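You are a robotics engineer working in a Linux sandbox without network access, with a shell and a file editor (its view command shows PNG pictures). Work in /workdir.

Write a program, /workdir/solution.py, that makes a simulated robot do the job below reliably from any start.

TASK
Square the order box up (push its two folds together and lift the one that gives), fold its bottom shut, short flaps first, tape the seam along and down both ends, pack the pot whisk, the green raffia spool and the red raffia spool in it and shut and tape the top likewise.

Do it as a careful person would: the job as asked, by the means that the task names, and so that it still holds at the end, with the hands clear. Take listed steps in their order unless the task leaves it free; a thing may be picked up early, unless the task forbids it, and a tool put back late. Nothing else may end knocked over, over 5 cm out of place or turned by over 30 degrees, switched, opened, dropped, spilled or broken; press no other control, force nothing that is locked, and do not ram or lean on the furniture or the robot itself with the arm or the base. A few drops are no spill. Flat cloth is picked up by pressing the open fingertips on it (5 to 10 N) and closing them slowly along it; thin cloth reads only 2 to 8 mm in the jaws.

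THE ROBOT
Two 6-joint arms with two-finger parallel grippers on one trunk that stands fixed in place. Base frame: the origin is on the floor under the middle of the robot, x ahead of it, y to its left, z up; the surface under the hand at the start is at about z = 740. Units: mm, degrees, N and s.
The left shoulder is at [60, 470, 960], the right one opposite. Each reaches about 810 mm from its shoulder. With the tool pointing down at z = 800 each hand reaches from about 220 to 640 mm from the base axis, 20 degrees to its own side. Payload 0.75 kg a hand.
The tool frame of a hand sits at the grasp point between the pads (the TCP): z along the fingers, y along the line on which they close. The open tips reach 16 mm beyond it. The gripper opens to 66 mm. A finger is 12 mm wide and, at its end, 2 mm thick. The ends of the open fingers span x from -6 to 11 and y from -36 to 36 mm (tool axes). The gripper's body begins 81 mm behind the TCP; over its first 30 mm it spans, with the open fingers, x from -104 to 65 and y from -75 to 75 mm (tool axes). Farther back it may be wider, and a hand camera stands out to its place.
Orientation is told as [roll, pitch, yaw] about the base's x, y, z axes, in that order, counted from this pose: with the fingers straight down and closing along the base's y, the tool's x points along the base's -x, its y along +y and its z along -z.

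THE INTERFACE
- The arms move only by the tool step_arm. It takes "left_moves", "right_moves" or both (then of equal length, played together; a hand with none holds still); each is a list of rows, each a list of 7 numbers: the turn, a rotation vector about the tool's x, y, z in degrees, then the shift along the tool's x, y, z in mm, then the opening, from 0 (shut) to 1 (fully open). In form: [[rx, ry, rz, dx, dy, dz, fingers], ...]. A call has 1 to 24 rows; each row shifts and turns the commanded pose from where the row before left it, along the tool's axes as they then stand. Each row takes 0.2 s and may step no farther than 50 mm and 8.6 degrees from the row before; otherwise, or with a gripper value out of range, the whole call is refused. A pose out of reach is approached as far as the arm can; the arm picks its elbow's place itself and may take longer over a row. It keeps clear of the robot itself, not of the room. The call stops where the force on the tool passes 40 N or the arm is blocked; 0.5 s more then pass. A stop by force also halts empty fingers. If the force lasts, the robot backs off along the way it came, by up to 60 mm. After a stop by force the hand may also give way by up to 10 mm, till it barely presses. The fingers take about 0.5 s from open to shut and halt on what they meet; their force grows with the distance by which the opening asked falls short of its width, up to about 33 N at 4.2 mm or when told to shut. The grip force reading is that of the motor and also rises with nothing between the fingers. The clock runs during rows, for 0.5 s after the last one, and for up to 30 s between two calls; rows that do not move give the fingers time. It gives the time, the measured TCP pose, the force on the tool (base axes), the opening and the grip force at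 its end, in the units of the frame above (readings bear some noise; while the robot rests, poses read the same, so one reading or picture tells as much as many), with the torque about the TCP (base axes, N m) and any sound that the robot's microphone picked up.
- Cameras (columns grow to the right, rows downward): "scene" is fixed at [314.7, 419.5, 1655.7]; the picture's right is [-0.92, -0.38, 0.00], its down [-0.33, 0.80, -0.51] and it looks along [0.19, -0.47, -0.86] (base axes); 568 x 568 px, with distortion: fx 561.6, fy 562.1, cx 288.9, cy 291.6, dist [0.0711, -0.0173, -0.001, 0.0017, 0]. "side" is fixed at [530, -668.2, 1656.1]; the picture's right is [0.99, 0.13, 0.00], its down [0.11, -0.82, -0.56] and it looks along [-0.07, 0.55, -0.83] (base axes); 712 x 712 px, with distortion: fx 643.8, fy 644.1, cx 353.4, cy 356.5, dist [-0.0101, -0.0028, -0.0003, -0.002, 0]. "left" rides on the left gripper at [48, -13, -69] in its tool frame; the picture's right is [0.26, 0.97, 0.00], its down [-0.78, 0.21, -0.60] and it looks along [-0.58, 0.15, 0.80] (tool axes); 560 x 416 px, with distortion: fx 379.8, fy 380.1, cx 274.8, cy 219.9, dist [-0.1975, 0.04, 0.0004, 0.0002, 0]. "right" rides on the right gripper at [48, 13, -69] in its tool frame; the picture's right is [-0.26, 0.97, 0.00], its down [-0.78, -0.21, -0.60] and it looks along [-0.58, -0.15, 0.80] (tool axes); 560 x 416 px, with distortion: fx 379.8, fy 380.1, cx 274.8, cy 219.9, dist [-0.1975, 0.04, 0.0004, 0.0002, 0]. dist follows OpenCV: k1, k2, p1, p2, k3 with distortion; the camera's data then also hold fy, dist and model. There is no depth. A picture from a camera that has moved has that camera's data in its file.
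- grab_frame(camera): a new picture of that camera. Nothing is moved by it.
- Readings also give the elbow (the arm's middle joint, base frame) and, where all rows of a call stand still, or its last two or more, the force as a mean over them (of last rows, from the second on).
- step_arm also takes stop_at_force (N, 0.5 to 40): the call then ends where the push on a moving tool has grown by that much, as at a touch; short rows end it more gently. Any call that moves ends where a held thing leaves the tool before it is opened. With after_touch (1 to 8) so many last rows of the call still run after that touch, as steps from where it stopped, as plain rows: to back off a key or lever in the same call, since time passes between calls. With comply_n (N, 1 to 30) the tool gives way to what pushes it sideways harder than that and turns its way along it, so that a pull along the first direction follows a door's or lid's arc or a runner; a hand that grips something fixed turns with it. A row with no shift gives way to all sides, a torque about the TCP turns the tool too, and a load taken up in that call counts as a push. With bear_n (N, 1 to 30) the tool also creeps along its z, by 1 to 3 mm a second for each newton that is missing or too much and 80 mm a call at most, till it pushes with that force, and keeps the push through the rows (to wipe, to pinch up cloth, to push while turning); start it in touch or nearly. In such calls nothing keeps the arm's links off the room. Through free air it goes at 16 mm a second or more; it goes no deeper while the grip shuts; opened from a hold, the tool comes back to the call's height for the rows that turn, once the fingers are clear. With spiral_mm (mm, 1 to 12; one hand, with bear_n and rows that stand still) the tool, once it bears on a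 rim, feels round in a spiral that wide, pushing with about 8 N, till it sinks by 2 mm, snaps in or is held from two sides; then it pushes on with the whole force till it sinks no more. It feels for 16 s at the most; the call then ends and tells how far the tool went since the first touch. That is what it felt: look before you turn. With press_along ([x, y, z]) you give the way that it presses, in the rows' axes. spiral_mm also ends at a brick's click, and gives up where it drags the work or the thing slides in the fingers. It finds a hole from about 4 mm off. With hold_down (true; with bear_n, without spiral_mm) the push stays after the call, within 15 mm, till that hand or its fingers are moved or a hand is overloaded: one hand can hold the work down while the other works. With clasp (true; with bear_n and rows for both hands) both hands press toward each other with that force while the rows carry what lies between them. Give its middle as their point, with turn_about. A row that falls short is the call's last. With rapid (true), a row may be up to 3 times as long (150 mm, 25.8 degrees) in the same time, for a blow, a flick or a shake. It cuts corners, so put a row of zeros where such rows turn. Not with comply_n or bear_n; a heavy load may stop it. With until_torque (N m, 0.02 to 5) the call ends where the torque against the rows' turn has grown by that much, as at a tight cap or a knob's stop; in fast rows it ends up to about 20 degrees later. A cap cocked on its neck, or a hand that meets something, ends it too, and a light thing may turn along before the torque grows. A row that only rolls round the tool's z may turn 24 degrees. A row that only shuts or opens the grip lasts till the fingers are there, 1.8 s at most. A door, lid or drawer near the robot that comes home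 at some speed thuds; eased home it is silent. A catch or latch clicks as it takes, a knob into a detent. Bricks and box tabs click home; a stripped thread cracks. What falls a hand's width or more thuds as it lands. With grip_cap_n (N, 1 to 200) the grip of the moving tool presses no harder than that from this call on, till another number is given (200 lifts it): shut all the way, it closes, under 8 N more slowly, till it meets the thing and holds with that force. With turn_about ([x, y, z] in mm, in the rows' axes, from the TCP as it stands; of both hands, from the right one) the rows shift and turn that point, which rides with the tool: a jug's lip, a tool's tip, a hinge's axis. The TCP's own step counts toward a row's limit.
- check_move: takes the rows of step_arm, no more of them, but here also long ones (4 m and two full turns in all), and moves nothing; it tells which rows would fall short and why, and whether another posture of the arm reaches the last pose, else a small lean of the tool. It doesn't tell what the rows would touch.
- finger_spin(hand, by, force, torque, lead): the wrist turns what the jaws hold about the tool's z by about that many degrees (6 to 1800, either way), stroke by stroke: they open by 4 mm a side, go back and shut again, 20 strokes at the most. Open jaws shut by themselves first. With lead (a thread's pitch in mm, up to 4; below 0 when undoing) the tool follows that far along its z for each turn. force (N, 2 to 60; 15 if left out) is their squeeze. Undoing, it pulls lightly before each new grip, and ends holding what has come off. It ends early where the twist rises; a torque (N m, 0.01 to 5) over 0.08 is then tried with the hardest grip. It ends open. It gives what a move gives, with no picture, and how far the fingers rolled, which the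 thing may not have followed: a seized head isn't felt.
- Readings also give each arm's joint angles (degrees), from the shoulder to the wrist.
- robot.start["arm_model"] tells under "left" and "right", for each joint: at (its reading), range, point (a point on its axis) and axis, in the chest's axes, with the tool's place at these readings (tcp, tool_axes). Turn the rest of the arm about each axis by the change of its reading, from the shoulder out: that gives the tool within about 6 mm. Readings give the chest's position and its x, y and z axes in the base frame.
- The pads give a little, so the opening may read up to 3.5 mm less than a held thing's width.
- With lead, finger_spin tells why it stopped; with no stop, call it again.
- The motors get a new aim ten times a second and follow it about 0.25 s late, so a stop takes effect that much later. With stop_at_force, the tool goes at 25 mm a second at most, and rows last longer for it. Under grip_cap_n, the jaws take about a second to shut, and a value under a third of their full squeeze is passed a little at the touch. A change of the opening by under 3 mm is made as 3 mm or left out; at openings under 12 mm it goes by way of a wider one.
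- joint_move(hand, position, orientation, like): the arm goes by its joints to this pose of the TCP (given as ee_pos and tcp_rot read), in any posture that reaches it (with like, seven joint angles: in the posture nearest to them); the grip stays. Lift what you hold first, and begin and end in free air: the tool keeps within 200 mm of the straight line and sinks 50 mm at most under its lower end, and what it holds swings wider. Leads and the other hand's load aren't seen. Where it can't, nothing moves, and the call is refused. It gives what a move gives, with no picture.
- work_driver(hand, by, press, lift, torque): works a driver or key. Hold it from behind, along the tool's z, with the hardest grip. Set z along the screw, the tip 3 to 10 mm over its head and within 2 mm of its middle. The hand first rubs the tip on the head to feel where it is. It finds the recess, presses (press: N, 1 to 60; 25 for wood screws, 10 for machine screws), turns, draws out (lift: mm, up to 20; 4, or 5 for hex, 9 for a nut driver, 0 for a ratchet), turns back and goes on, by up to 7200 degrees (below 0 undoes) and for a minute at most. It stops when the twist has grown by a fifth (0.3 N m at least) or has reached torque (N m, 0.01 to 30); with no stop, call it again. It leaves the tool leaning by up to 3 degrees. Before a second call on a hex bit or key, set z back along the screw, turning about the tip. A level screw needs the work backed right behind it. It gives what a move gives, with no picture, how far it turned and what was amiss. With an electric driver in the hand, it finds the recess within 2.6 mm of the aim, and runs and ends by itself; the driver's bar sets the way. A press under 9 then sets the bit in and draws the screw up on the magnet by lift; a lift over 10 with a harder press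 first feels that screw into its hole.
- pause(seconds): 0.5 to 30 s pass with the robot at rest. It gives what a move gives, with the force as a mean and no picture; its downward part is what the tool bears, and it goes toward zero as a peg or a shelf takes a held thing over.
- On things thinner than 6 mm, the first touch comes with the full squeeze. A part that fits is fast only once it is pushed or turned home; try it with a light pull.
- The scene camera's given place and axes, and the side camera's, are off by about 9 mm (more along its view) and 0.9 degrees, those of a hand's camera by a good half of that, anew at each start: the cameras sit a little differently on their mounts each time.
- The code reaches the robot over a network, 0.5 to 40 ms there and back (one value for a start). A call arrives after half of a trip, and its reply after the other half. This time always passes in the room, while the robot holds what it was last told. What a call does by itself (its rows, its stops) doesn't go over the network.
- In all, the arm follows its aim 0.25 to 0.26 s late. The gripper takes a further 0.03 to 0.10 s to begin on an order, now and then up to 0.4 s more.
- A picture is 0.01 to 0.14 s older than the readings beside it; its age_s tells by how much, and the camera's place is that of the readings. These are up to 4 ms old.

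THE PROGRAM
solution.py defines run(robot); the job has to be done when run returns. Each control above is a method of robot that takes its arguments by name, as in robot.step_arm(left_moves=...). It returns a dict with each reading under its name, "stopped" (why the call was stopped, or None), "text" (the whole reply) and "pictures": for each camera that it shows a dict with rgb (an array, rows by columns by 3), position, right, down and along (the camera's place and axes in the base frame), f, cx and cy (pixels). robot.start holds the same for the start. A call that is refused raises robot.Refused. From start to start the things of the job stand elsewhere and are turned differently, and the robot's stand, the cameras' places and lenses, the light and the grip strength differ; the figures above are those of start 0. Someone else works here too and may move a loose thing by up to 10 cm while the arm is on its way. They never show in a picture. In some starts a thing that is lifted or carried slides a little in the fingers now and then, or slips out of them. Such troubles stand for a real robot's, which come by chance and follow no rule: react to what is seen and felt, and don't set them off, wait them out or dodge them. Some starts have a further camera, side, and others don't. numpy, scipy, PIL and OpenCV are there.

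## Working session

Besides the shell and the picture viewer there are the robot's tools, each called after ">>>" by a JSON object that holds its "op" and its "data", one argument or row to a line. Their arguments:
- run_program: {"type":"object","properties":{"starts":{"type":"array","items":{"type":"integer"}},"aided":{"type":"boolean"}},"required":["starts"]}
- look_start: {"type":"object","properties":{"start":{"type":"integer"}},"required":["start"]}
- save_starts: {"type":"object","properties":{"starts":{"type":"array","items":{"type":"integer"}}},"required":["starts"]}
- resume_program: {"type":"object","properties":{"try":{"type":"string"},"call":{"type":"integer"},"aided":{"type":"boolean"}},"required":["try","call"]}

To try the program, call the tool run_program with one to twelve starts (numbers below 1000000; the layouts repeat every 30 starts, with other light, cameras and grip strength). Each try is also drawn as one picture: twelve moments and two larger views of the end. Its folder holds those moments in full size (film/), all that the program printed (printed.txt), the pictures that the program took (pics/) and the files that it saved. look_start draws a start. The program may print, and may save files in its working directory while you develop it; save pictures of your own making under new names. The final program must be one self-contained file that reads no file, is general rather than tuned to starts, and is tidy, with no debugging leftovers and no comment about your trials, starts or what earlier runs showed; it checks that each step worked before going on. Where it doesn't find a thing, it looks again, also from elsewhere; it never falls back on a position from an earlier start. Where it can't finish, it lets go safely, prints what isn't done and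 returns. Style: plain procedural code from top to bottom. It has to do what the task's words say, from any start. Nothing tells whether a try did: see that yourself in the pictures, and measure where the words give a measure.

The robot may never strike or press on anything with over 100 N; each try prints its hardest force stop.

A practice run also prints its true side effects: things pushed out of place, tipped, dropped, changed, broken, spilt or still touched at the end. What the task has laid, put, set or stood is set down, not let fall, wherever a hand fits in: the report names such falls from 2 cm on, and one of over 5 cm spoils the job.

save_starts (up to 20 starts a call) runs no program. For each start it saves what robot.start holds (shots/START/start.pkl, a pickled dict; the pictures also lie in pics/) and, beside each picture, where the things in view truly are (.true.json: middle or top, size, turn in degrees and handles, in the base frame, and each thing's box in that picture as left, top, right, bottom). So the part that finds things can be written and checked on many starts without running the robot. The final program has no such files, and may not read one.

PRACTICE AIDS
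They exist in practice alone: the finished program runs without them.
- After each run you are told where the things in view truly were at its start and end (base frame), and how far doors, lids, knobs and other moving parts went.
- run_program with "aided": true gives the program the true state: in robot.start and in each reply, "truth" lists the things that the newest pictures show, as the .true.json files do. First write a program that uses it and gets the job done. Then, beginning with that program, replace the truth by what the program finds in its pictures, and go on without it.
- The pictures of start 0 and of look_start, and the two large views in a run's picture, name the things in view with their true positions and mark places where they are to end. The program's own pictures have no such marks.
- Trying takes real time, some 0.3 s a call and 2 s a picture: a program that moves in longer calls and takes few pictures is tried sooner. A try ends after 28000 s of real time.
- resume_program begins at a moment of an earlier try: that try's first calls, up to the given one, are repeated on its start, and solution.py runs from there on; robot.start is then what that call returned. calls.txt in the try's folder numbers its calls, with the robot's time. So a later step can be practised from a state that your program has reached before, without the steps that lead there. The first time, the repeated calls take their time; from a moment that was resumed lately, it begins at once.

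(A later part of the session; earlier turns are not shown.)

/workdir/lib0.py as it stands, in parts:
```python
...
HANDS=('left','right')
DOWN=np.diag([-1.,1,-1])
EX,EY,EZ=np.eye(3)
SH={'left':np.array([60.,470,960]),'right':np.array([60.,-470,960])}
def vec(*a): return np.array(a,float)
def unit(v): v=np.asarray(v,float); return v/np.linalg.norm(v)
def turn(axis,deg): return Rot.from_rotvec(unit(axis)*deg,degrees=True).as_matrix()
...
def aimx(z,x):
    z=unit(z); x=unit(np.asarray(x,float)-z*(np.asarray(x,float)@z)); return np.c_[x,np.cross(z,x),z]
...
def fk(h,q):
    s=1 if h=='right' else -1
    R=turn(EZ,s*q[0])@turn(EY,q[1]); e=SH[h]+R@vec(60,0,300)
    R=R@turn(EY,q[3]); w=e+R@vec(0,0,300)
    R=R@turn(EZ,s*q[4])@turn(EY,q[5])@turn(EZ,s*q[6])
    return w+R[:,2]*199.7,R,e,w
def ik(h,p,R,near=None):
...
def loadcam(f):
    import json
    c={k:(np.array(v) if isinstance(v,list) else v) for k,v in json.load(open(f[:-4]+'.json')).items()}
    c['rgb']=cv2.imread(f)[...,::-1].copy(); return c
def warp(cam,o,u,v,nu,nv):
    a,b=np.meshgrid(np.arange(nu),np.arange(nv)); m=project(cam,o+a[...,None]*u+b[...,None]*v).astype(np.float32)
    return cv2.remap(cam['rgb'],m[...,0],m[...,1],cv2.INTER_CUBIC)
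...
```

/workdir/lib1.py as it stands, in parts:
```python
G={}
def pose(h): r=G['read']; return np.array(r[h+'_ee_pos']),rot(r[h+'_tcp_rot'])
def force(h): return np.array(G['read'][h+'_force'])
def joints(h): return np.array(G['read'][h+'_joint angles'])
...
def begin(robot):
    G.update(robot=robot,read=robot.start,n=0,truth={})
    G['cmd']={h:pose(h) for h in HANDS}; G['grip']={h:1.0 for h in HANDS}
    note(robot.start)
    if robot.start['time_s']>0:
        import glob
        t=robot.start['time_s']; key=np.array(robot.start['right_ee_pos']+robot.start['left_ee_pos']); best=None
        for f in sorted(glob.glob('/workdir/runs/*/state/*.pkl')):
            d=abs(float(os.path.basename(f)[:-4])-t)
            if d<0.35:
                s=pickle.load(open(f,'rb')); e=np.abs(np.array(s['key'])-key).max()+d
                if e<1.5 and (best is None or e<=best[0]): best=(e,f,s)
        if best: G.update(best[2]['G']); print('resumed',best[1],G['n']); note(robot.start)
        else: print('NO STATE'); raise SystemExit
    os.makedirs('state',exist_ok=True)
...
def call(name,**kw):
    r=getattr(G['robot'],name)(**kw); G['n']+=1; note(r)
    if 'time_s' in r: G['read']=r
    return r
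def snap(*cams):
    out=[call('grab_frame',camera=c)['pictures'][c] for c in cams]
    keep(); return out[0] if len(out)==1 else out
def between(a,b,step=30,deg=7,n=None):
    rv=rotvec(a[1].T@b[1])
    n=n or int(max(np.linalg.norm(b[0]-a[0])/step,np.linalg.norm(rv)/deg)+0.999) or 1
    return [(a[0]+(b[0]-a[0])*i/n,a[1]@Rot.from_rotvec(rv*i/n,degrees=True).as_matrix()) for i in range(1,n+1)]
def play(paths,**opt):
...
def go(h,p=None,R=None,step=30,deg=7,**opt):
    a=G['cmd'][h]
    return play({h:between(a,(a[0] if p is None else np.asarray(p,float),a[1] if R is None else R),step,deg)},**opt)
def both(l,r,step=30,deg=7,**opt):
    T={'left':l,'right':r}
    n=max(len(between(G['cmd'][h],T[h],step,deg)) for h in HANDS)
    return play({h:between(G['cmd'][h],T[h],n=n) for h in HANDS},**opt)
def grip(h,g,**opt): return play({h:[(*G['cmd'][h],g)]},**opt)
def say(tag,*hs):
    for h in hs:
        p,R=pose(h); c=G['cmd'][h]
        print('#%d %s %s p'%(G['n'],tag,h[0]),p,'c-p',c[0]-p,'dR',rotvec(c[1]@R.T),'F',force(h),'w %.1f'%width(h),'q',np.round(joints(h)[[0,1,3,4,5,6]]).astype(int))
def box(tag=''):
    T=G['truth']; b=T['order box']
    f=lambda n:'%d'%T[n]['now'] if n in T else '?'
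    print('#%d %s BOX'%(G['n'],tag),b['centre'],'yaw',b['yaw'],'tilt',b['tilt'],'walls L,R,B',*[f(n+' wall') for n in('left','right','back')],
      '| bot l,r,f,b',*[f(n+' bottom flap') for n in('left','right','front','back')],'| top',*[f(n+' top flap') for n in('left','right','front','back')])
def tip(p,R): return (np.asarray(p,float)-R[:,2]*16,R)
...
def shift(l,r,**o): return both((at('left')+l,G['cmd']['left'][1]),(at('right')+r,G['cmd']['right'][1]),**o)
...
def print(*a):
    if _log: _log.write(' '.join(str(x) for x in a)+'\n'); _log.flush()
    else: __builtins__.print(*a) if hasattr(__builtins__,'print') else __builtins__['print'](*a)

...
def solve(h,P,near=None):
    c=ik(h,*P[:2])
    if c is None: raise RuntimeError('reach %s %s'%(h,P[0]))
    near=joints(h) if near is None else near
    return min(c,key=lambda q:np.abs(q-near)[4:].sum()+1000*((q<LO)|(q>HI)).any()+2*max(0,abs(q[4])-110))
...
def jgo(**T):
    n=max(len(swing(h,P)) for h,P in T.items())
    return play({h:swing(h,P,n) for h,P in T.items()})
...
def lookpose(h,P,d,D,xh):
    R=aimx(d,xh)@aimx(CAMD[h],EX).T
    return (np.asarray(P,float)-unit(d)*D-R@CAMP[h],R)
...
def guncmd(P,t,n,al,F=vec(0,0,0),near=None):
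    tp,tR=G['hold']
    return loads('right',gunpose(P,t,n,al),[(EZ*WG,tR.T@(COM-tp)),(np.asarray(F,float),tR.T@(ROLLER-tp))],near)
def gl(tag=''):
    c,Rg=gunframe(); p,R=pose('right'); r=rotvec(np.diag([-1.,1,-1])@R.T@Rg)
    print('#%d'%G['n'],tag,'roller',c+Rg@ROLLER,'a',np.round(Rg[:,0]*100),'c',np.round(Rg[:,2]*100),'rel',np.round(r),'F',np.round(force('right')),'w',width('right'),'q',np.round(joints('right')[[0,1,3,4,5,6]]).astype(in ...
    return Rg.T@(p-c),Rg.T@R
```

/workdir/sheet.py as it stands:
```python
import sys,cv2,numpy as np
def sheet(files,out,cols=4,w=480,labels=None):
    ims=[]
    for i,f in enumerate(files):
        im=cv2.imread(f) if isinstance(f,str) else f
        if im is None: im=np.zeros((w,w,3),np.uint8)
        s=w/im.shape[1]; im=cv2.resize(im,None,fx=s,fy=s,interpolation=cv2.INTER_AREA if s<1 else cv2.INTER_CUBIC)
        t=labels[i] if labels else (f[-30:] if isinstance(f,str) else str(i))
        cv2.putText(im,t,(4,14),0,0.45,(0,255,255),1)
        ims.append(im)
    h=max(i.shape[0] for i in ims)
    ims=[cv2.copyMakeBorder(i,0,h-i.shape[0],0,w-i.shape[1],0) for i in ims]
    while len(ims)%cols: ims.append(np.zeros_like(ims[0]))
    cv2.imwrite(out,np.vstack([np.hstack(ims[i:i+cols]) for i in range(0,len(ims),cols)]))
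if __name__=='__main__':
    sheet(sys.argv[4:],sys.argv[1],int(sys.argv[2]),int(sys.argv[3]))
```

View /workdir/v/a.png

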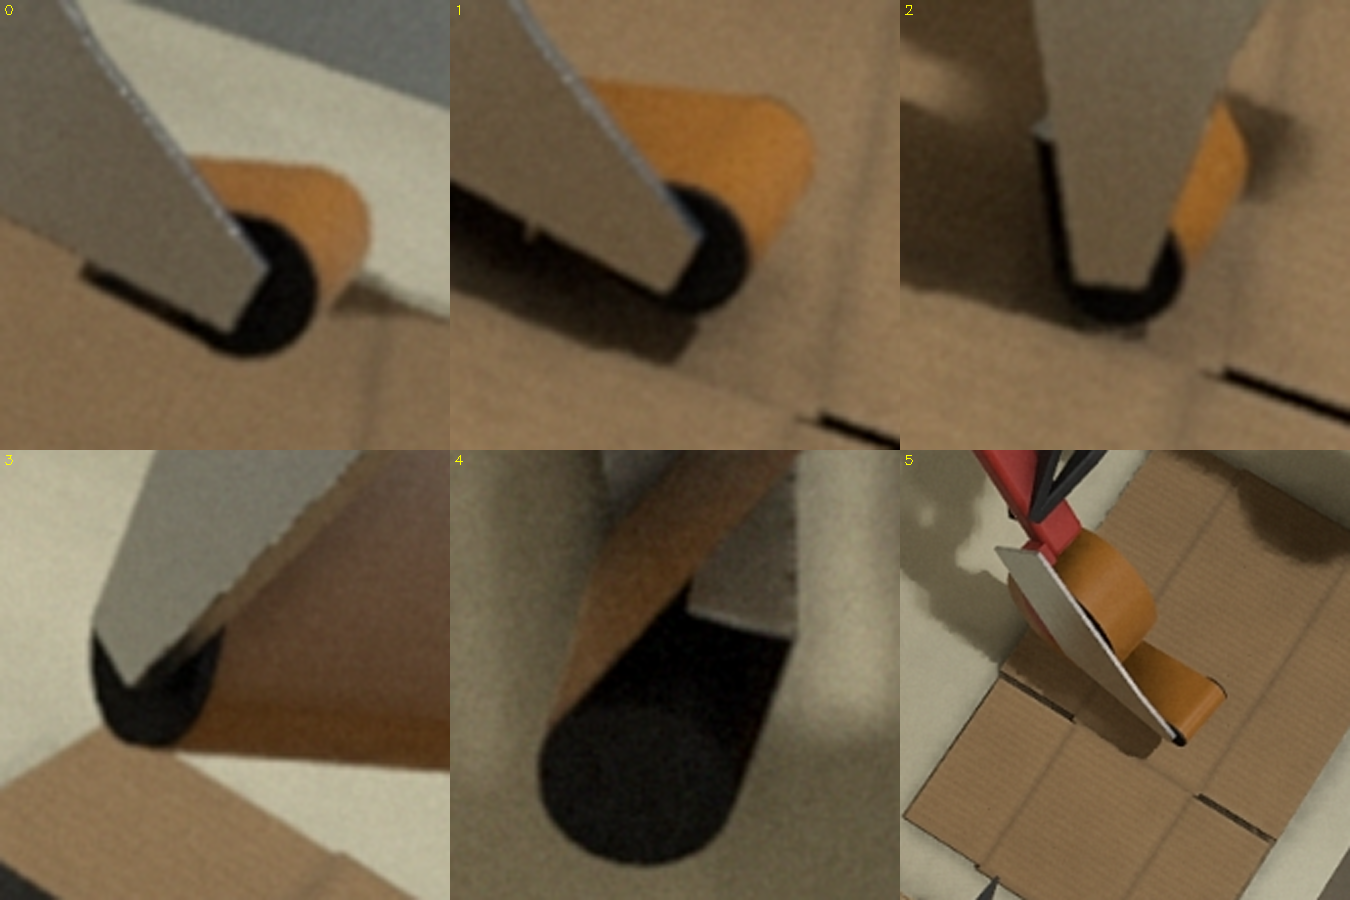

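```bash
cd /workdir && cat > e1.py <<'E'
def run(robot):
    begin(robot)
    t=unit((-1,0.15,0)); P=vec(590,-250,753+11); s=0
    for F in(10,15,20):
        go('right',*guncmd(P+t*s,t,EZ,45,-EZ*F),step=5); call('pause',seconds=1); snap('side'); gl('press %d'%F); s+=55
        go('right',*guncmd(P+t*s,t,EZ,45,-EZ*F+t*2),step=8); snap('side','left'); gl('drag'); print(G['truth']['order box']['centre'])
    go('right',*guncmd(P+t*s+EZ*50,t,EZ,45),step=8); snap('side','left'); gl('up'); box()
E
./mk e1.py; sed -n 5,12p runs/017_start27/calls.txt; sed -n 20,26p runs/017_start27/calls.txt
```

```text
5 6.0 s step_arm
6 6.0 s grab_frame
7 7.1 s step_arm
8 7.2 s grab_frame
9 9.5 s step_arm
10 11.0 s pause
11 11.1 s grab_frame
12 15.9 s step_arm
20 19.3 s step_arm
21 19.3 s grab_frame
22 20.9 s step_arm
23 20.9 s grab_frame
24 21.0 s grab_frame
25 22.7 s step_arm
26 22.7 s grab_frame
```

>>> {"op": "resume_program", "data": {
  "try": "017_start27",
  "call": 24,
  "aided": true
}}

```text
start 27: the program ran to its end; ended at 21 s after 0 calls; force stops 0; side effects: order gun is still touched; order whisk is still touched; picture: runs/018_start27/film.png
truly, at the start (base frame, mm): order box middle [475.0, -185.0, 742.0], turned -90.0 degrees; pot whisk middle [493.0, 30.0, 764.0], turned -90.0 degrees; order box inside top [420.0, -185.0, 818.0], turned -90.0 degrees; green raffia spool middle [375.0, 186.0, 768.0], turned -164.0 degrees; red raffia spool middle [587.0, 119.0, 768.0], turned -177.0 degrees; order box back wall middle [475.0, -335.0, 751.0], turned to 178.0 degrees (shut 90.0, open 0.0); order box back bottom flap middle [376.0, -335.0, 751.0], turned to 0.0 degrees (shut 90.0, open 0.0); order box front bottom flap middle [376.0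, -185.0, 742.0], turned to 0.0 degrees (shut 90.0, open 0.0); order box back top flap middle [574.0, -335.0, 751.0], turned to 0.0 degrees (shut 90.0, open 0.0); order box left wall middle [475.0, -122.0, 748.0], turned to 2.0 degrees (shut 90.0, open 0.0); order box front top flap middle [574.0, -185.0, 742.0], turned to 0.0 degrees (shut 90.0, open 0.0); order box left bottom flap middle [380.0, -122.0, 748.0], turned to 0.0 degrees (shut 90.0, open 0.0); order box left top flap middle [570.0, -122.0, 748.0], turned to 0.0 degrees (shut 90.0, open 0.0); red tape gun middle [499.0, -601.0, 769.0], turned 10.0 degrees
truly, at the end (base frame, mm): order box middle [475.0, -185.0, 742.0], turned -90.0 degrees; pot whisk middle [494.0, 27.0, 764.0], turned -88.0 degrees; order box inside top [420.0, -185.0, 818.0], turned -90.0 degrees; green raffia spool middle [375.0, 186.0, 768.0], turned -164.0 degrees; red raffia spool middle [587.0, 119.0, 768.0], turned -177.0 degrees; red tape gun middle [523.0, -243.0, 901.0], turned -9.0 degrees; order box left wall middle [475.0, -122.0, 748.0], turned to 2.0 degrees (shut 90.0, open 0.0); order box left bottom flap middle [380.0, -122.0, 748.0], turned to 0.0 degrees (shut 90.0, open 0.0); order box left top flap middle [570.0, -122.0, 748.0], turned to 0.0 degrees (shut 90.0, open 0.0); order box back wall middle [475.0, -335.0, 751.0], turned to 178.0 degrees (shut 90.0, open 0.0); order box front bottom flap middle [376.0, -185.0, 742.0], turned to 0.0 degrees (shut 90.0, open 0.0); order box front top flap middle [574.0, -185.0, 742.0], turned to 0.0 degrees (shut 90.0, open 0.0); order box back bottom flap middle [376.0, -335.0, 751.0], turned to 0.0 degrees (shut 90.0, open 0.0); order box back top flap middle [574.0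, -335.0, 751.0], turned to 0.1 degrees (shut 90.0, open 0.0); leaflet middle [864.0, 40.0, 873.0], turned -90.0 degrees
truly, parts that move: order box back wall turns from 90 (shut) to 0 (open) degrees: 178 at the start, 178 to 178 on the way, 178 at the end; order box back bottom flap turns from 90 (shut) to 0 (open) degrees: 0 at the start, 0 to 0 on the way, 0 at the end; order box front bottom flap turns from 90 (shut) to 0 (open) degrees: 0 at the start, 0 to 0 on the way, 0 at the end; order box back top flap turns from 90 (shut) to 0 (open) degrees: 0 at the start, 0 to 0.1 on the way, 0.1 at the end; order box left wall turns from 90 (shut) to 0 (open) degrees: 2 at the start, 2 to 2 on the way, 2 at the end; order box front top flap turns from 90 (shut) to 0 (open) degrees: 0 at the start, 0 to 0 on the way, 0 at the end; order box left bottom flap turns from 90 (shut) to 0 (open) degrees: 0 at the start, 0 to 0 on the way, 0 at the end; order box left top flap turns from 90 (shut) to 0 (open) degrees: 0 at the start, 0 to 0 on the way, 0 at the end
```

```bash
cd /workdir && ./L 170; python3 sheet.py v/a.png 4 400 $(ls runs/018*/pics/*left.png | tail -4)
```

```text
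/workdir/runs/018_start27/
NO STATE
```

View /workdir/v/a.png

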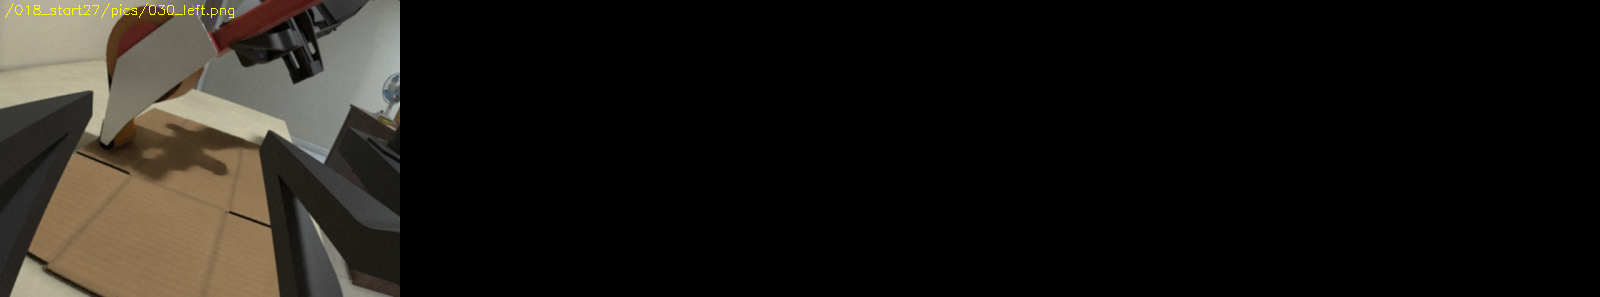

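```bash
cd /workdir && ls runs/017_start27/state | head -12; sed -i 's/if d<0.35:/if d<1.5:/; s/if e<1.5 and/if e<12 and/' lib1.py; sed -i "s/print('resumed',best\[1\],G\['n'\])/print('resumed',best[1][14:],'%.1f'%best[0],t)/" lib1.py; ./mk e1.py
```

```text
17.7.pkl
19.3.pkl
20.9.pkl
22.7.pkl
24.4.pkl
26.0.pkl
27.8.pkl
29.6.pkl
31.6.pkl
33.4.pkl
35.2.pkl
37.1.pkl
```

>>> {"op": "resume_program", "data": {
  "try": "017_start27",
  "call": 24,
  "aided": true
}}

```text
start 27: the program ran to its end; ended at 38 s after 21 calls; force stops 0; side effects: order gun is still touched; order whisk is still touched; picture: runs/019_start27/film.png
truly, at the start (base frame, mm): order box middle [475.0, -185.0, 742.0], turned -90.0 degrees; pot whisk middle [493.0, 30.0, 764.0], turned -90.0 degrees; order box inside top [420.0, -185.0, 818.0], turned -90.0 degrees; green raffia spool middle [375.0, 186.0, 768.0], turned -164.0 degrees; red raffia spool middle [587.0, 119.0, 768.0], turned -177.0 degrees; order box back wall middle [475.0, -335.0, 751.0], turned to 178.0 degrees (shut 90.0, open 0.0); order box back bottom flap middle [376.0, -335.0, 751.0], turned to 0.0 degrees (shut 90.0, open 0.0); order box front bottom flap middle [376.0, -185.0, 742.0], turned to 0.0 degrees (shut 90.0, open 0.0); order box back top flap middle [574.0, -335.0, 751.0], turned to 0.0 degrees (shut 90.0, open 0.0); order box left wall middle [475.0, -122.0, 748.0], turned to 2.0 degrees (shut 90.0, open 0.0); order box front top flap middle [574.0, -185.0, 742.0], turned to 0.0 degrees (shut 90.0, open 0.0); order box left bottom flap middle [380.0, -122.0, 748.0], turned to 0.0 degrees (shut 90.0, open 0.0); order box left top flap middle [570.0, -122.0, 748.0], turned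 to 0.0 degrees (shut 90.0, open 0.0); red tape gun middle [499.0, -601.0, 769.0], turned 10.0 degrees
truly, at the end (base frame, mm): order box middle [475.0, -185.0, 742.0], turned -90.0 degrees; pot whisk middle [494.0, 26.0, 764.0], turned -88.0 degrees; order box inside top [420.0, -185.0, 818.0], turned -90.0 degrees; green raffia spool middle [375.0, 186.0, 768.0], turned -164.0 degrees; red raffia spool middle [587.0, 119.0, 768.0], turned -177.0 degrees; red tape gun middle [360.0, -214.0, 945.0], turned -4.0 degrees; order box left wall middle [475.0, -122.0, 748.0], turned to 2.0 degrees (shut 90.0, open 0.0); order box left bottom flap middle [380.0, -122.0, 748.0], turned to 0.0 degrees (shut 90.0, open 0.0); order box left top flap middle [570.0, -122.0, 748.0], turned to 0.0 degrees (shut 90.0, open 0.0); order box front bottom flap middle [376.0, -185.0, 742.0], turned to 0.0 degrees (shut 90.0, open 0.0); order box front top flap middle [574.0, -185.0, 742.0], turned to 0.0 degrees (shut 90.0, open 0.0); order box back bottom flap middle [376.0, -335.0, 751.0], turned to 0.0 degrees (shut 90.0, open 0.0); order box back wall middle [475.0, -335.0, 751.0], turned to 178.0 degrees (shut 90.0, open 0.0); order box back top flap middle [574.0, -335.0, 751.0], turned to 0.5 degrees (shut 90.0, open 0.0); leaflet middle [864.0, 40.0, 873.0], turned -90.0 degrees
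truly, parts that move: order box back wall turns from 90 (shut) to 0 (open) degrees: 178 at the start, 178 to 178 on the way, 178 at the end; order box back bottom flap turns from 90 (shut) to 0 (open) degrees: 0 at the start, 0 to 0 on the way, 0 at the end; order box front bottom flap turns from 90 (shut) to 0 (open) degrees: 0 at the start, 0 to 0 on the way, 0 at the end; order box back top flap turns from 90 (shut) to 0 (open) degrees: 0 at the start, 0 to 0.5 on the way, 0.5 at the end; order box left wall turns from 90 (shut) to 0 (open) degrees: 2 at the start, 2 to 2 on the way, 2 at the end; order box front top flap turns from 90 (shut) to 0 (open) degrees: 0 at the start, 0 to 0 on the way, 0 at the end; order box left bottom flap turns from 90 (shut) to 0 (open) degrees: 0 at the start, 0 to 0 on the way, 0 at the end; order box left top flap turns from 90 (shut) to 0 (open) degrees: 0 at the start, 0 to 0 on the way, 0 at the end
```

```bash
cd /workdir && ./L 170; python3 sheet.py v/a.png 4 400 $(ls runs/019*/pics/*left.png | tail -4)
```

```text
/workdir/runs/019_start27/
resumed 017_start27/state/20.9.pkl 2.3 21.0
#27 press 10 roller [ 585.4 -253.4  763.2] a [ 70. -11. -70.] c [-14. -99.   2.] rel [ 0. 33. -1.] F [-4. -0.  4.] w 21.6 q [ 15  13 127 114  42 -13]
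#30 drag roller [ 535.9 -243.9  763.9] a [ 72. -11. -68.] c [-14. -99.   2.] rel [ 2. 33. -1.] F [ 9.  1. -4.] w 21.6 q [ 20   8 137 123  41 -21]
[475.0, -185.0, 742.0]
#33 press 15 roller [ 535.8 -243.5  763.3] a [ 72. -11. -68.] c [-14. -99.   2.] rel [ 2. 33. -1.] F [2. 1. 2.] w 21.6 q [ 20   7 137 124  41 -22]
#36 drag roller [ 484.7 -237.1  763.3] a [ 73. -10. -67.] c [-13. -99.   2.] rel [ 2. 34.  0.] F [ 7.  1. -2.] w 21.8 q [ 27   1 147 134  40 -29]
[475.0, -185.0, 742.0]
#39 press 20 roller [ 487.6 -236.4  764.3] a [ 75.  -9. -65.] c [-11. -99.   2.] rel [ 2. 35.  2.] F [5. 1. 2.] w 22.1 q [ 27   1 147 134  40 -29]
#42 drag roller [ 434.  -231.6  762.6] a [ 76. -11. -65.] c [-12. -99.   2.] rel [ 3. 35.  2.] F [ 6.  1. -1.] w 22.1 q [ 37  -6 155 150  37 -38]
[475.0, -185.0, 742.0]
#45 up roller [ 422.  -216.1  807.1] a [ 70.  -5. -72.] c [-11. -99.  -4.] rel [ 1. 36. -1.] F [  4.  -1. -11.] w 21.6 q [ 37 -17 152 135  27 -17]
#45  BOX [475.0, -185.0, 742.0] yaw -90.0 tilt 0 walls L,R,B 2 2 178 | bot l,r,f,b 0 0 0 0 | top 0 0 0 0
```

View /workdir/v/a.png

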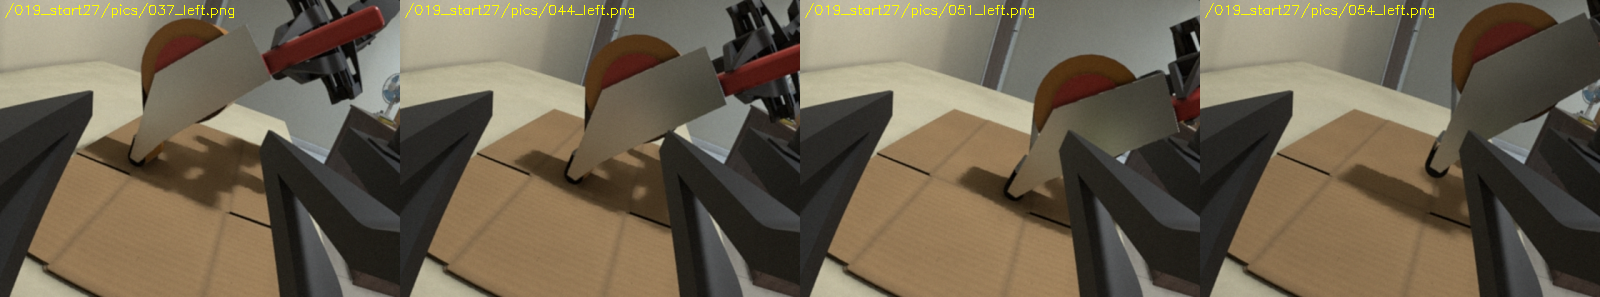

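```bash
cd /workdir
cat > e1.py <<'E'
def run(robot):
    begin(robot)
    P=vec(380,-130,1000)
    jgo(right=(P,DOWN),left=lookpose('left',P+EZ*100,(0,-1,0),330,-EZ)); snap('left'); say('',"right")
    go('right',P,turn(EZ,90)@DOWN); snap('left'); say('','right')
    grip('right',0); snap('left'); say('','right')
    go('right',P,turn(EZ,-90)@DOWN); snap('left'); say('','right')
    go('right',P,DOWN); snap('left'); say('','right')
E
./mk e1.py
```

```text
(no output)
```

>>> {"op": "run_program", "data": {
  "starts": [27]
}}

```text
start 27: the program ran to its end; ended at 18 s after 11 calls; force stops 0; side effects: none; picture: runs/020_start27/film.png
truly, at the start (base frame, mm): order box middle [475.0, -185.0, 742.0], turned -90.0 degrees; pot whisk middle [493.0, 30.0, 764.0], turned -90.0 degrees; order box inside top [420.0, -185.0, 818.0], turned -90.0 degrees; green raffia spool middle [375.0, 186.0, 768.0], turned -164.0 degrees; red raffia spool middle [587.0, 119.0, 768.0], turned -177.0 degrees; order box back wall middle [475.0, -335.0, 751.0], turned to 178.0 degrees (shut 90.0, open 0.0); order box back bottom flap middle [376.0, -335.0, 751.0], turned to 0.0 degrees (shut 90.0, open 0.0); order box front bottom flap middle [376.0, -185.0, 742.0], turned to 0.0 degrees (shut 90.0, open 0.0); order box back top flap middle [574.0, -335.0, 751.0], turned to 0.0 degrees (shut 90.0, open 0.0); order box left wall middle [475.0, -122.0, 748.0], turned to 2.0 degrees (shut 90.0, open 0.0); order box front top flap middle [574.0, -185.0, 742.0], turned to 0.0 degrees (shut 90.0, open 0.0); order box left bottom flap middle [380.0, -122.0, 748.0], turned to 0.0 degrees (shut 90.0, open 0.0); order box left top flap middle [570.0, -122.0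, 748.0], turned to 0.0 degrees (shut 90.0, open 0.0); red tape gun middle [499.0, -601.0, 769.0], turned 10.0 degrees
truly, at the end (base frame, mm): order box middle [475.0, -185.0, 742.0], turned -90.0 degrees; pot whisk middle [493.0, 30.0, 764.0], turned -90.0 degrees; order box inside top [420.0, -185.0, 818.0], turned -90.0 degrees; green raffia spool middle [375.0, 186.0, 768.0], turned -164.0 degrees; red raffia spool middle [587.0, 119.0, 768.0], turned -177.0 degrees; order box left bottom flap middle [380.0, -122.0, 748.0], turned to 0.0 degrees (shut 90.0, open 0.0); order box front bottom flap middle [376.0, -185.0, 742.0], turned to 0.0 degrees (shut 90.0, open 0.0); order box left wall middle [475.0, -122.0, 748.0], turned to 2.0 degrees (shut 90.0, open 0.0); order box left top flap middle [570.0, -122.0, 748.0], turned to 0.0 degrees (shut 90.0, open 0.0); order box back bottom flap middle [376.0, -335.0, 751.0], turned to 0.0 degrees (shut 90.0, open 0.0); order box front top flap middle [574.0, -185.0, 742.0], turned to 0.0 degrees (shut 90.0, open 0.0); order box back wall middle [475.0, -335.0, 751.0], turned to 178.0 degrees (shut 90.0, open 0.0); order box back top flap middle [574.0, -335.0, 751.0], turned to 0.0 degrees (shut 90.0, open 0.0)
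truly, parts that move: order box back wall turns from 90 (shut) to 0 (open) degrees: 178 at the start, 178 to 178 on the way, 178 at the end; order box back bottom flap turns from 90 (shut) to 0 (open) degrees: 0 at the start, 0 to 0 on the way, 0 at the end; order box front bottom flap turns from 90 (shut) to 0 (open) degrees: 0 at the start, 0 to 0 on the way, 0 at the end; order box back top flap turns from 90 (shut) to 0 (open) degrees: 0 at the start, 0 to 0 on the way, 0 at the end; order box left wall turns from 90 (shut) to 0 (open) degrees: 2 at the start, 2 to 2 on the way, 2 at the end; order box front top flap turns from 90 (shut) to 0 (open) degrees: 0 at the start, 0 to 0 on the way, 0 at the end; order box left bottom flap turns from 90 (shut) to 0 (open) degrees: 0 at the start, 0 to 0 on the way, 0 at the end; order box left top flap turns from 90 (shut) to 0 (open) degrees: 0 at the start, 0 to 0 on the way, 0 at the end
```

```bash
cd /workdir && cat > t1.py <<'E'
exec(open('lib0.py').read())
from sheet import sheet
import glob
P=vec(380,-130,1000); ims=[]
for f in sorted(glob.glob('runs/020*/pics/*left.png'))[1:]:
    cam=loadcam(f); o=P+vec(130,0,230)
    im=warp(cam,o,-EX/1.5,-EZ/1.5,390,405)[...,::-1].copy()
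    im=np.clip(255*(im/255.)**0.6,0,255).astype(np.uint8)
    for i in range(-100,130,50): cv2.line(im,(int((130-i)*1.5),0),(int((130-i)*1.5),405),(0,255,255) if i==0 else (120,120,200),1)
    for j in range(0,230,50): cv2.line(im,(0,int((230-j)*1.5)),(390,int((230-j)*1.5)),(0,255,255) if j==0 else (120,120,200),1)
    ims.append(im)
sheet(ims,'v/a.png',3,500)
E
python3 t1.py
```

```text
(no output)
```

View /workdir/v/a.png

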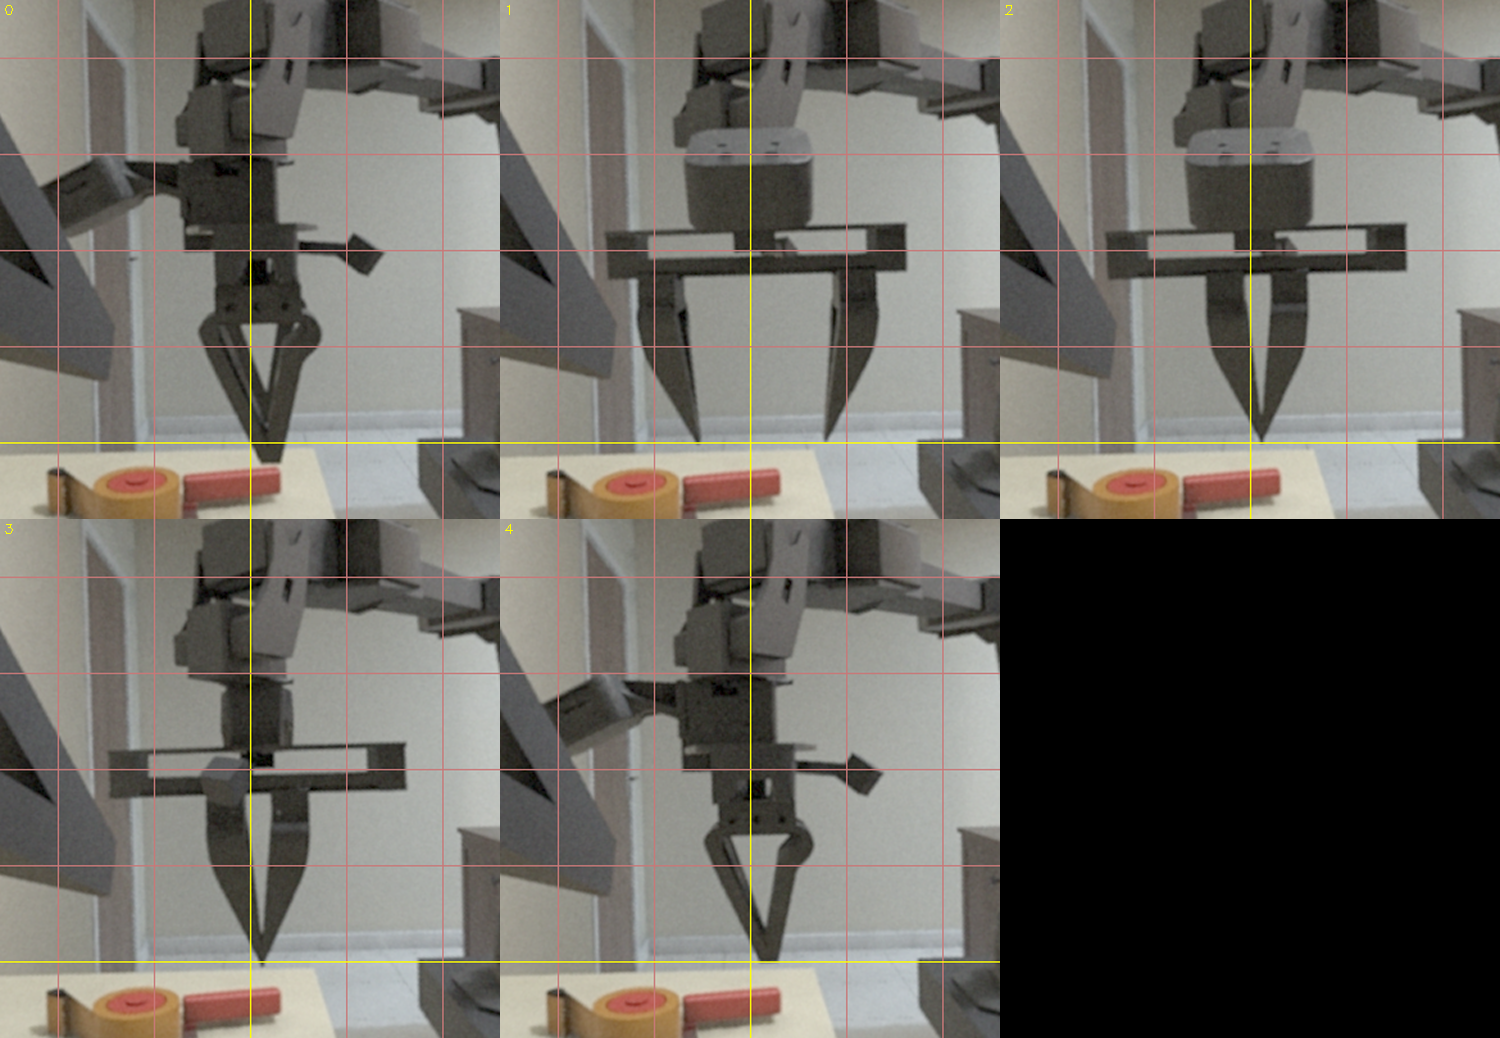

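```bash
cd /workdir
cat >> lib1.py <<'E'
def stand():
    T=G['truth']; b=T['order box']; c=np.array(b['centre']); u=turn(EZ,b['yaw'])[:,0]; v=np.cross(EZ,u)
    th=T['left wall']['now']; s=1 if T['front bottom flap']['centre'][2]>c[2] else -1
    C=c+73.3*(u*np.cos(np.radians(th))+s*v*np.sin(np.radians(th))); C[2]=c[2]+60.5
    return C,u,v
def track(L,R,step=12,deg=5,**opt):
    paths={'left':[],'right':[]}; a={h:G['cmd'][h] for h in HANDS}
    for l,r in zip(L,R):
        n=max(len(between(a['left'],l,step,deg)),len(between(a['right'],r,step,deg)))
        paths['left']+=between(a['left'],l,n=n); paths['right']+=between(a['right'],r,n=n); a={'left':l,'right':r}
    return play(paths,**opt)
E
cat > e1.py <<'E'
def run(robot):
    begin(robot)
    snap('side'); box(); C,u,v=stand(); print(C,u)
    Z=turn(EZ,9); C1=vec(400,-80,C[2])
    both(*[(C1+Z@(G['cmd'][h][0]-C),Z@G['cmd'][h][1]) for h in HANDS],step=12); 
    play({h:[(*G['cmd'][h],0.6)] for h in HANDS}); snap('side'); box(); C,u,v=stand(); print(C,u)
    S={'left':-1,'right':1}
    R={h:aimx(-EZ-S[h]*u*0.2,-v) for h in HANDS}
    P=lambda s,z:[tip(C+S[h]*u*(137.5-s)+EZ*z,R[h]) for h in HANDS]
    shift(EZ*60,EZ*60); both(*P(0,90)); play({h:[(*G['cmd'][h],0)] for h in HANDS}); both(*P(-35,90));both(*P(-25,40)); snap('side'); box(); say('',*HANDS)
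    for s,z in((0,40),(25,35),(40,10),(40,-15),(35,-35)):
        both(*P(s,z),step=8); snap('side'); box('%d %d'%(s,z)); say('',*HANDS)
    both(*P(30,20),step=15);both(*P(-20,60)); snap('side','left'); box('free')
E
./mk e1.py
```

```text
(no output)
```

>>> {"op": "resume_program", "data": {
  "try": "013_start10",
  "call": 108,
  "aided": true
}}

```text
start 10: the program ran to its end; ended at 165 s after 24 calls; force stops 0; side effects: order whisk on the floor; picture: runs/021_start10/film.png
truly, at the start (base frame, mm): order box middle [475.0, -135.0, 742.0], turned -90.0 degrees; pot whisk middle [382.0, 158.0, 764.0], turned 151.0 degrees; order box inside top [420.0, -135.0, 818.0], turned -90.0 degrees; green raffia spool middle [630.0, 189.0, 768.0], turned -151.0 degrees; red raffia spool middle [559.0, 273.0, 768.0], turned -26.0 degrees; order box left bottom flap middle [380.0, -72.0, 748.0], turned to 0.0 degrees (shut 90.0, open 0.0); order box front bottom flap middle [376.0, -135.0, 742.0], turned to 0.0 degrees (shut 90.0, open 0.0); order box left wall middle [475.0, -72.0, 748.0], turned to 2.0 degrees (shut 90.0, open 0.0); order box back bottom flap middle [376.0, -285.0, 751.0], turned to 0.0 degrees (shut 90.0, open 0.0); order box back wall middle [475.0, -285.0, 751.0], turned to 178.0 degrees (shut 90.0, open 0.0); order box left top flap middle [570.0, -72.0, 748.0], turned to 0.0 degrees (shut 90.0, open 0.0); order box front top flap middle [574.0, -135.0, 742.0], turned to 0.0 degrees (shut 90.0, open 0.0); order box right bottom flap middle [380.0, -348.0, 744.0], turned to -0.0 degrees (shut 90.0, open 0.0); order box right wall middle [475.0, -348.0, 744.0], turned to 2.0 degrees (shut 90.0, open 0.0); order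 box back top flap middle [574.0, -285.0, 751.0], turned to 0.0 degrees (shut 90.0, open 0.0); order box right top flap middle [570.0, -348.0, 744.0], turned to -0.0 degrees (shut 90.0, open 0.0)
truly, at the end (base frame, mm): order box middle [317.0, -76.0, 876.0], turned -59.0 degrees; order box inside top [383.0, -36.0, 931.0], turned -59.0 degrees; green raffia spool middle [630.0, 189.0, 768.0], turned -151.0 degrees; red raffia spool middle [559.0, 273.0, 768.0], turned -26.0 degrees; order box left bottom flap middle [329.0, 51.0, 954.0], turned to 57.9 degrees (shut 90.0, open 0.0); order box right bottom flap middle [456.0, -158.0, 971.0], turned to 1.5 degrees (shut 90.0, open 0.0); order box left wall middle [314.0, 80.0, 876.0], turned to 86.9 degrees (shut 90.0, open 0.0); order box front bottom flap middle [317.0, -76.0, 975.0], turned to -1.4 degrees (shut 90.0, open 0.0); order box right wall middle [457.0, -159.0, 876.0], turned to 86.9 degrees (shut 90.0, open 0.0); order box back bottom flap middle [453.0, -4.0, 975.0], turned to 0.3 degrees (shut 90.0, open 0.0); order box back wall middle [453.0, -3.0, 876.0], turned to 93.1 degrees (shut 90.0, open 0.0); order box right top flap middle [457.0, -159.0, 782.0], turned to -0.6 degrees (shut 90.0, open 0.0); order box left top flap middle [314.0, 80.0, 782.0], turned to -0.5 degrees (shut 90.0, open 0.0); order box front top flap middle [317.0, -76.0, 778.0], turned to -0.8 degrees (shut 90.0, open 0.0); order box back top flap middle [452.0, -4.0, 778.0], turned to 1.1 degrees (shut 90.0, open 0.0); red tape gun middle [499.0, -551.0, 769.0], turned 10.0 degrees
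truly, parts that move: order box left bottom flap turns from 90 (shut) to 0 (open) degrees: 0 at the start, -0.1 to 114.3 on the way, 57.9 at the end; order box front bottom flap turns from 90 (shut) to 0 (open) degrees: 0 at the start, -7.7 to 0.1 on the way, -1.4 at the end; order box left wall turns from 90 (shut) to 0 (open) degrees: 2 at the start, 2 to 130.5 on the way, 86.9 at the end; order box back bottom flap turns from 90 (shut) to 0 (open) degrees: 0 at the start, -7.2 to 10.4 on the way, 0.3 at the end; order box back wall turns from 90 (shut) to 0 (open) degrees: 178 at the start, 49.5 to 178 on the way, 93.1 at the end; order box left top flap turns from 90 (shut) to 0 (open) degrees: 0 at the start, -0.6 to 0 on the way, -0.5 at the end; order box front top flap turns from 90 (shut) to 0 (open) degrees: 0 at the start, -4.8 to 1.6 on the way, -0.8 at the end; order box right bottom flap turns from 90 (shut) to 0 (open) degrees: -0 at the start, -4.5 to 13.6 on the way, 1.5 at the end
```

```bash
cd /workdir && ./L 170; python3 sheet.py v/a.png 4 400 $(ls runs/021*/pics/*side.png | tail -8)
```

```text
/workdir/runs/021_start10/
resumed 013_start10/state/148.0.pkl 0.5 148.0
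#111  BOX [258.0, -115.0, 876.0] yaw -69.0 tilt 90 walls L,R,B 85 85 94 | bot l,r,f,b 0 -1 -1 0 | top 0 0 0 1
[328.4 -94.4 936.5] [ 0.4 -0.9  0. ]
#114  BOX [331.0, -111.0, 876.0] yaw -60.0 tilt 90 walls L,R,B 85 85 94 | bot l,r,f,b 0 -1 -1 0 | top 0 0 -1 1
[397.4 -79.9 936.5] [ 0.5 -0.9  0. ]
#120  BOX [331.0, -111.0, 876.0] yaw -60.0 tilt 90 walls L,R,B 85 85 94 | bot l,r,f,b 0 -1 -1 0 | top 0 0 -1 1
#120  l p [ 313.6   63.4 1000.5] c-p [ 1.   0.1 -8.3] dR [0.4 0.1 0.1] F [ 1.3 -1.4  5. ] w 0.0 q [58 16 81  1 72 88]
#120  r p [ 481.7 -224.3  981.2] c-p [-1.5  0.9 11. ] dR [ 1.2 -1.4  0.5] F [15.9  8.1  1. ] w 0.0 q [26 29 65 11 89 -4]
#122 0 40 BOX [331.0, -111.0, 877.0] yaw -60.0 tilt 90 walls L,R,B 85 85 95 | bot l,r,f,b 7 5 -1 0 | top 0 0 -1 1
#122  l p [325.3  43.7 994.7] c-p [ 1.8 -1.8 -2.5] dR [-0.1 -0.2  0.2] F [-8.5 13.8 -4.7] w 0.0 q [58 21 74  1 74 88]
#122  r p [ 472.8 -208.8  980.5] c-p [-5.1  7.1 11.7] dR [ 1.4 -1.4  1. ] F [13.1  5.2  0.5] w 0.0 q [28 28 65 11 88 -1]
#124 25 35 BOX [335.0, -118.0, 876.0] yaw -60.0 tilt 90 walls L,R,B 87 87 92 | bot l,r,f,b 29 12 -1 0 | top 0 0 -1 1
#124  l p [336.6  23.  989. ] c-p [ 3.  -2.8 -1.8] dR [-0.5 -0.4  0.4] F [-10.6  17.5  -0.8] w 0.0 q [58 27 66  1 76 88]
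#124  r p [ 470.9 -203.3  979.5] c-p [-15.7  23.2   7.7] dR [ 1.7 -0.4  2.8] F [17.   0.9  5.9] w 0.0 q [29 28 66 10 87  1]
#126 40 10 BOX [332.0, -109.0, 876.0] yaw -59.0 tilt 90 walls L,R,B 86 86 93 | bot l,r,f,b 66 13 -3 0 | top 0 0 0 2
#126  l p [343.4  11.1 968.4] c-p [ 3.7 -3.9 -6.2] dR [-0.6 -0.4  0.4] F [-11.5  19.    3.1] w 0.0 q [58 30 64  1 75 88]
#126  r p [ 470.8 -198.7  964.2] c-p [-23.1  31.6  -2. ] dR [1.5 0.9 3.6] F [12.3 -4.5  9.3] w 0.0 q [30 28 70 10 82  2]
#128 40 -15 BOX [328.0, -99.0, 876.0] yaw -59.0 tilt 90 walls L,R,B 87 87 92 | bot l,r,f,b 90 13 -1 0 | top 0 0 -1 2
#128  l p [348.6   6.4 949.5] c-p [ -1.5   0.8 -12.3] dR [0.7 0.4 0. ] F [ 0.7 -0.3  9.5] w 0.0 q [58 31 66  0 70 88]
#128  r p [ 467.  -190.4  948.2] c-p [-19.3  23.3 -11. ] dR [0.6 1.6 2.9] F [ 9.5 -3.8 17.3] w 0.0 q [30 28 73 10 78  1]
#130 35 -35 BOX [332.0, -96.0, 876.0] yaw -59.0 tilt 90 walls L,R,B 87 87 92 | bot l,r,f,b 114 13 -1 0 | top 0 0 -4 5
#130  l p [350.3  12.8 925.8] c-p [-5.7 -1.2 -8.6] dR [ 0.5  0.4 -0.5] F [ 4.8 -3.4  6.7] w 0.0 q [58 31 71  0 66 88]
#130  r p [ 470.5 -187.6  947.7] c-p [-20.3  16.2 -30.5] dR [-1.2  3.3  3. ] F [10.6 -2.  34.7] w 0.0 q [30 27 74 11 75  1]
#134 free BOX [317.0, -76.0, 876.0] yaw -59.0 tilt 90 walls L,R,B 86 86 93 | bot l,r,f,b 57 1 -1 0 | top 0 0 0 1
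```

View /workdir/v/a.png

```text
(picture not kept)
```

```bash
cd /workdir
cat > e1.py <<'E'
def run(robot):
    begin(robot); rng=np.random.default_rng(int(abs(robot.start['left_ee_pos'][0])*10)); D=[]
    for k in range(14):
        T={}
        for h,s in(('left',1),('right',-1)):
            while True:
                p=vec(rng.uniform(280,520),s*rng.uniform(130,400),rng.uniform(900,1050)); d=unit((p-SH[h])*vec(1,1,0))
                R=turn(EZ,rng.uniform(-40,40))@aimx(-EZ+d*rng.uniform(0,0.7),-d)
                R=R@turn(EZ,rng.uniform(-60,60))
                if ik(h,p,R) is not None and solve(h,(p,R))[1]<60 and solve(h,(p,R))[3]>25 and solve(h,(p,R))[5]>25: break
            T[h]=(p,R)
        for j in range(3):
            q0={h:joints(h) for h in HANDS}
            if j:
                T={h:fk(h,solve(h,G['cmd'][h])+rng.choice([-1,1],7)*vec(4,2.5,0,2.5,5,5,5)*rng.uniform(0.2,1,7))[:2] for h in HANDS}
            jgo(**T)
            for h in HANDS: D.append((h,q0[h],solve(h,G['cmd'][h]),joints(h),force(h),G['read'][h+'_moment'],pose(h)))
    pickle.dump(D,open('D.pkl','wb'))
E
./mk e1.py
```

```text
(no output)
```

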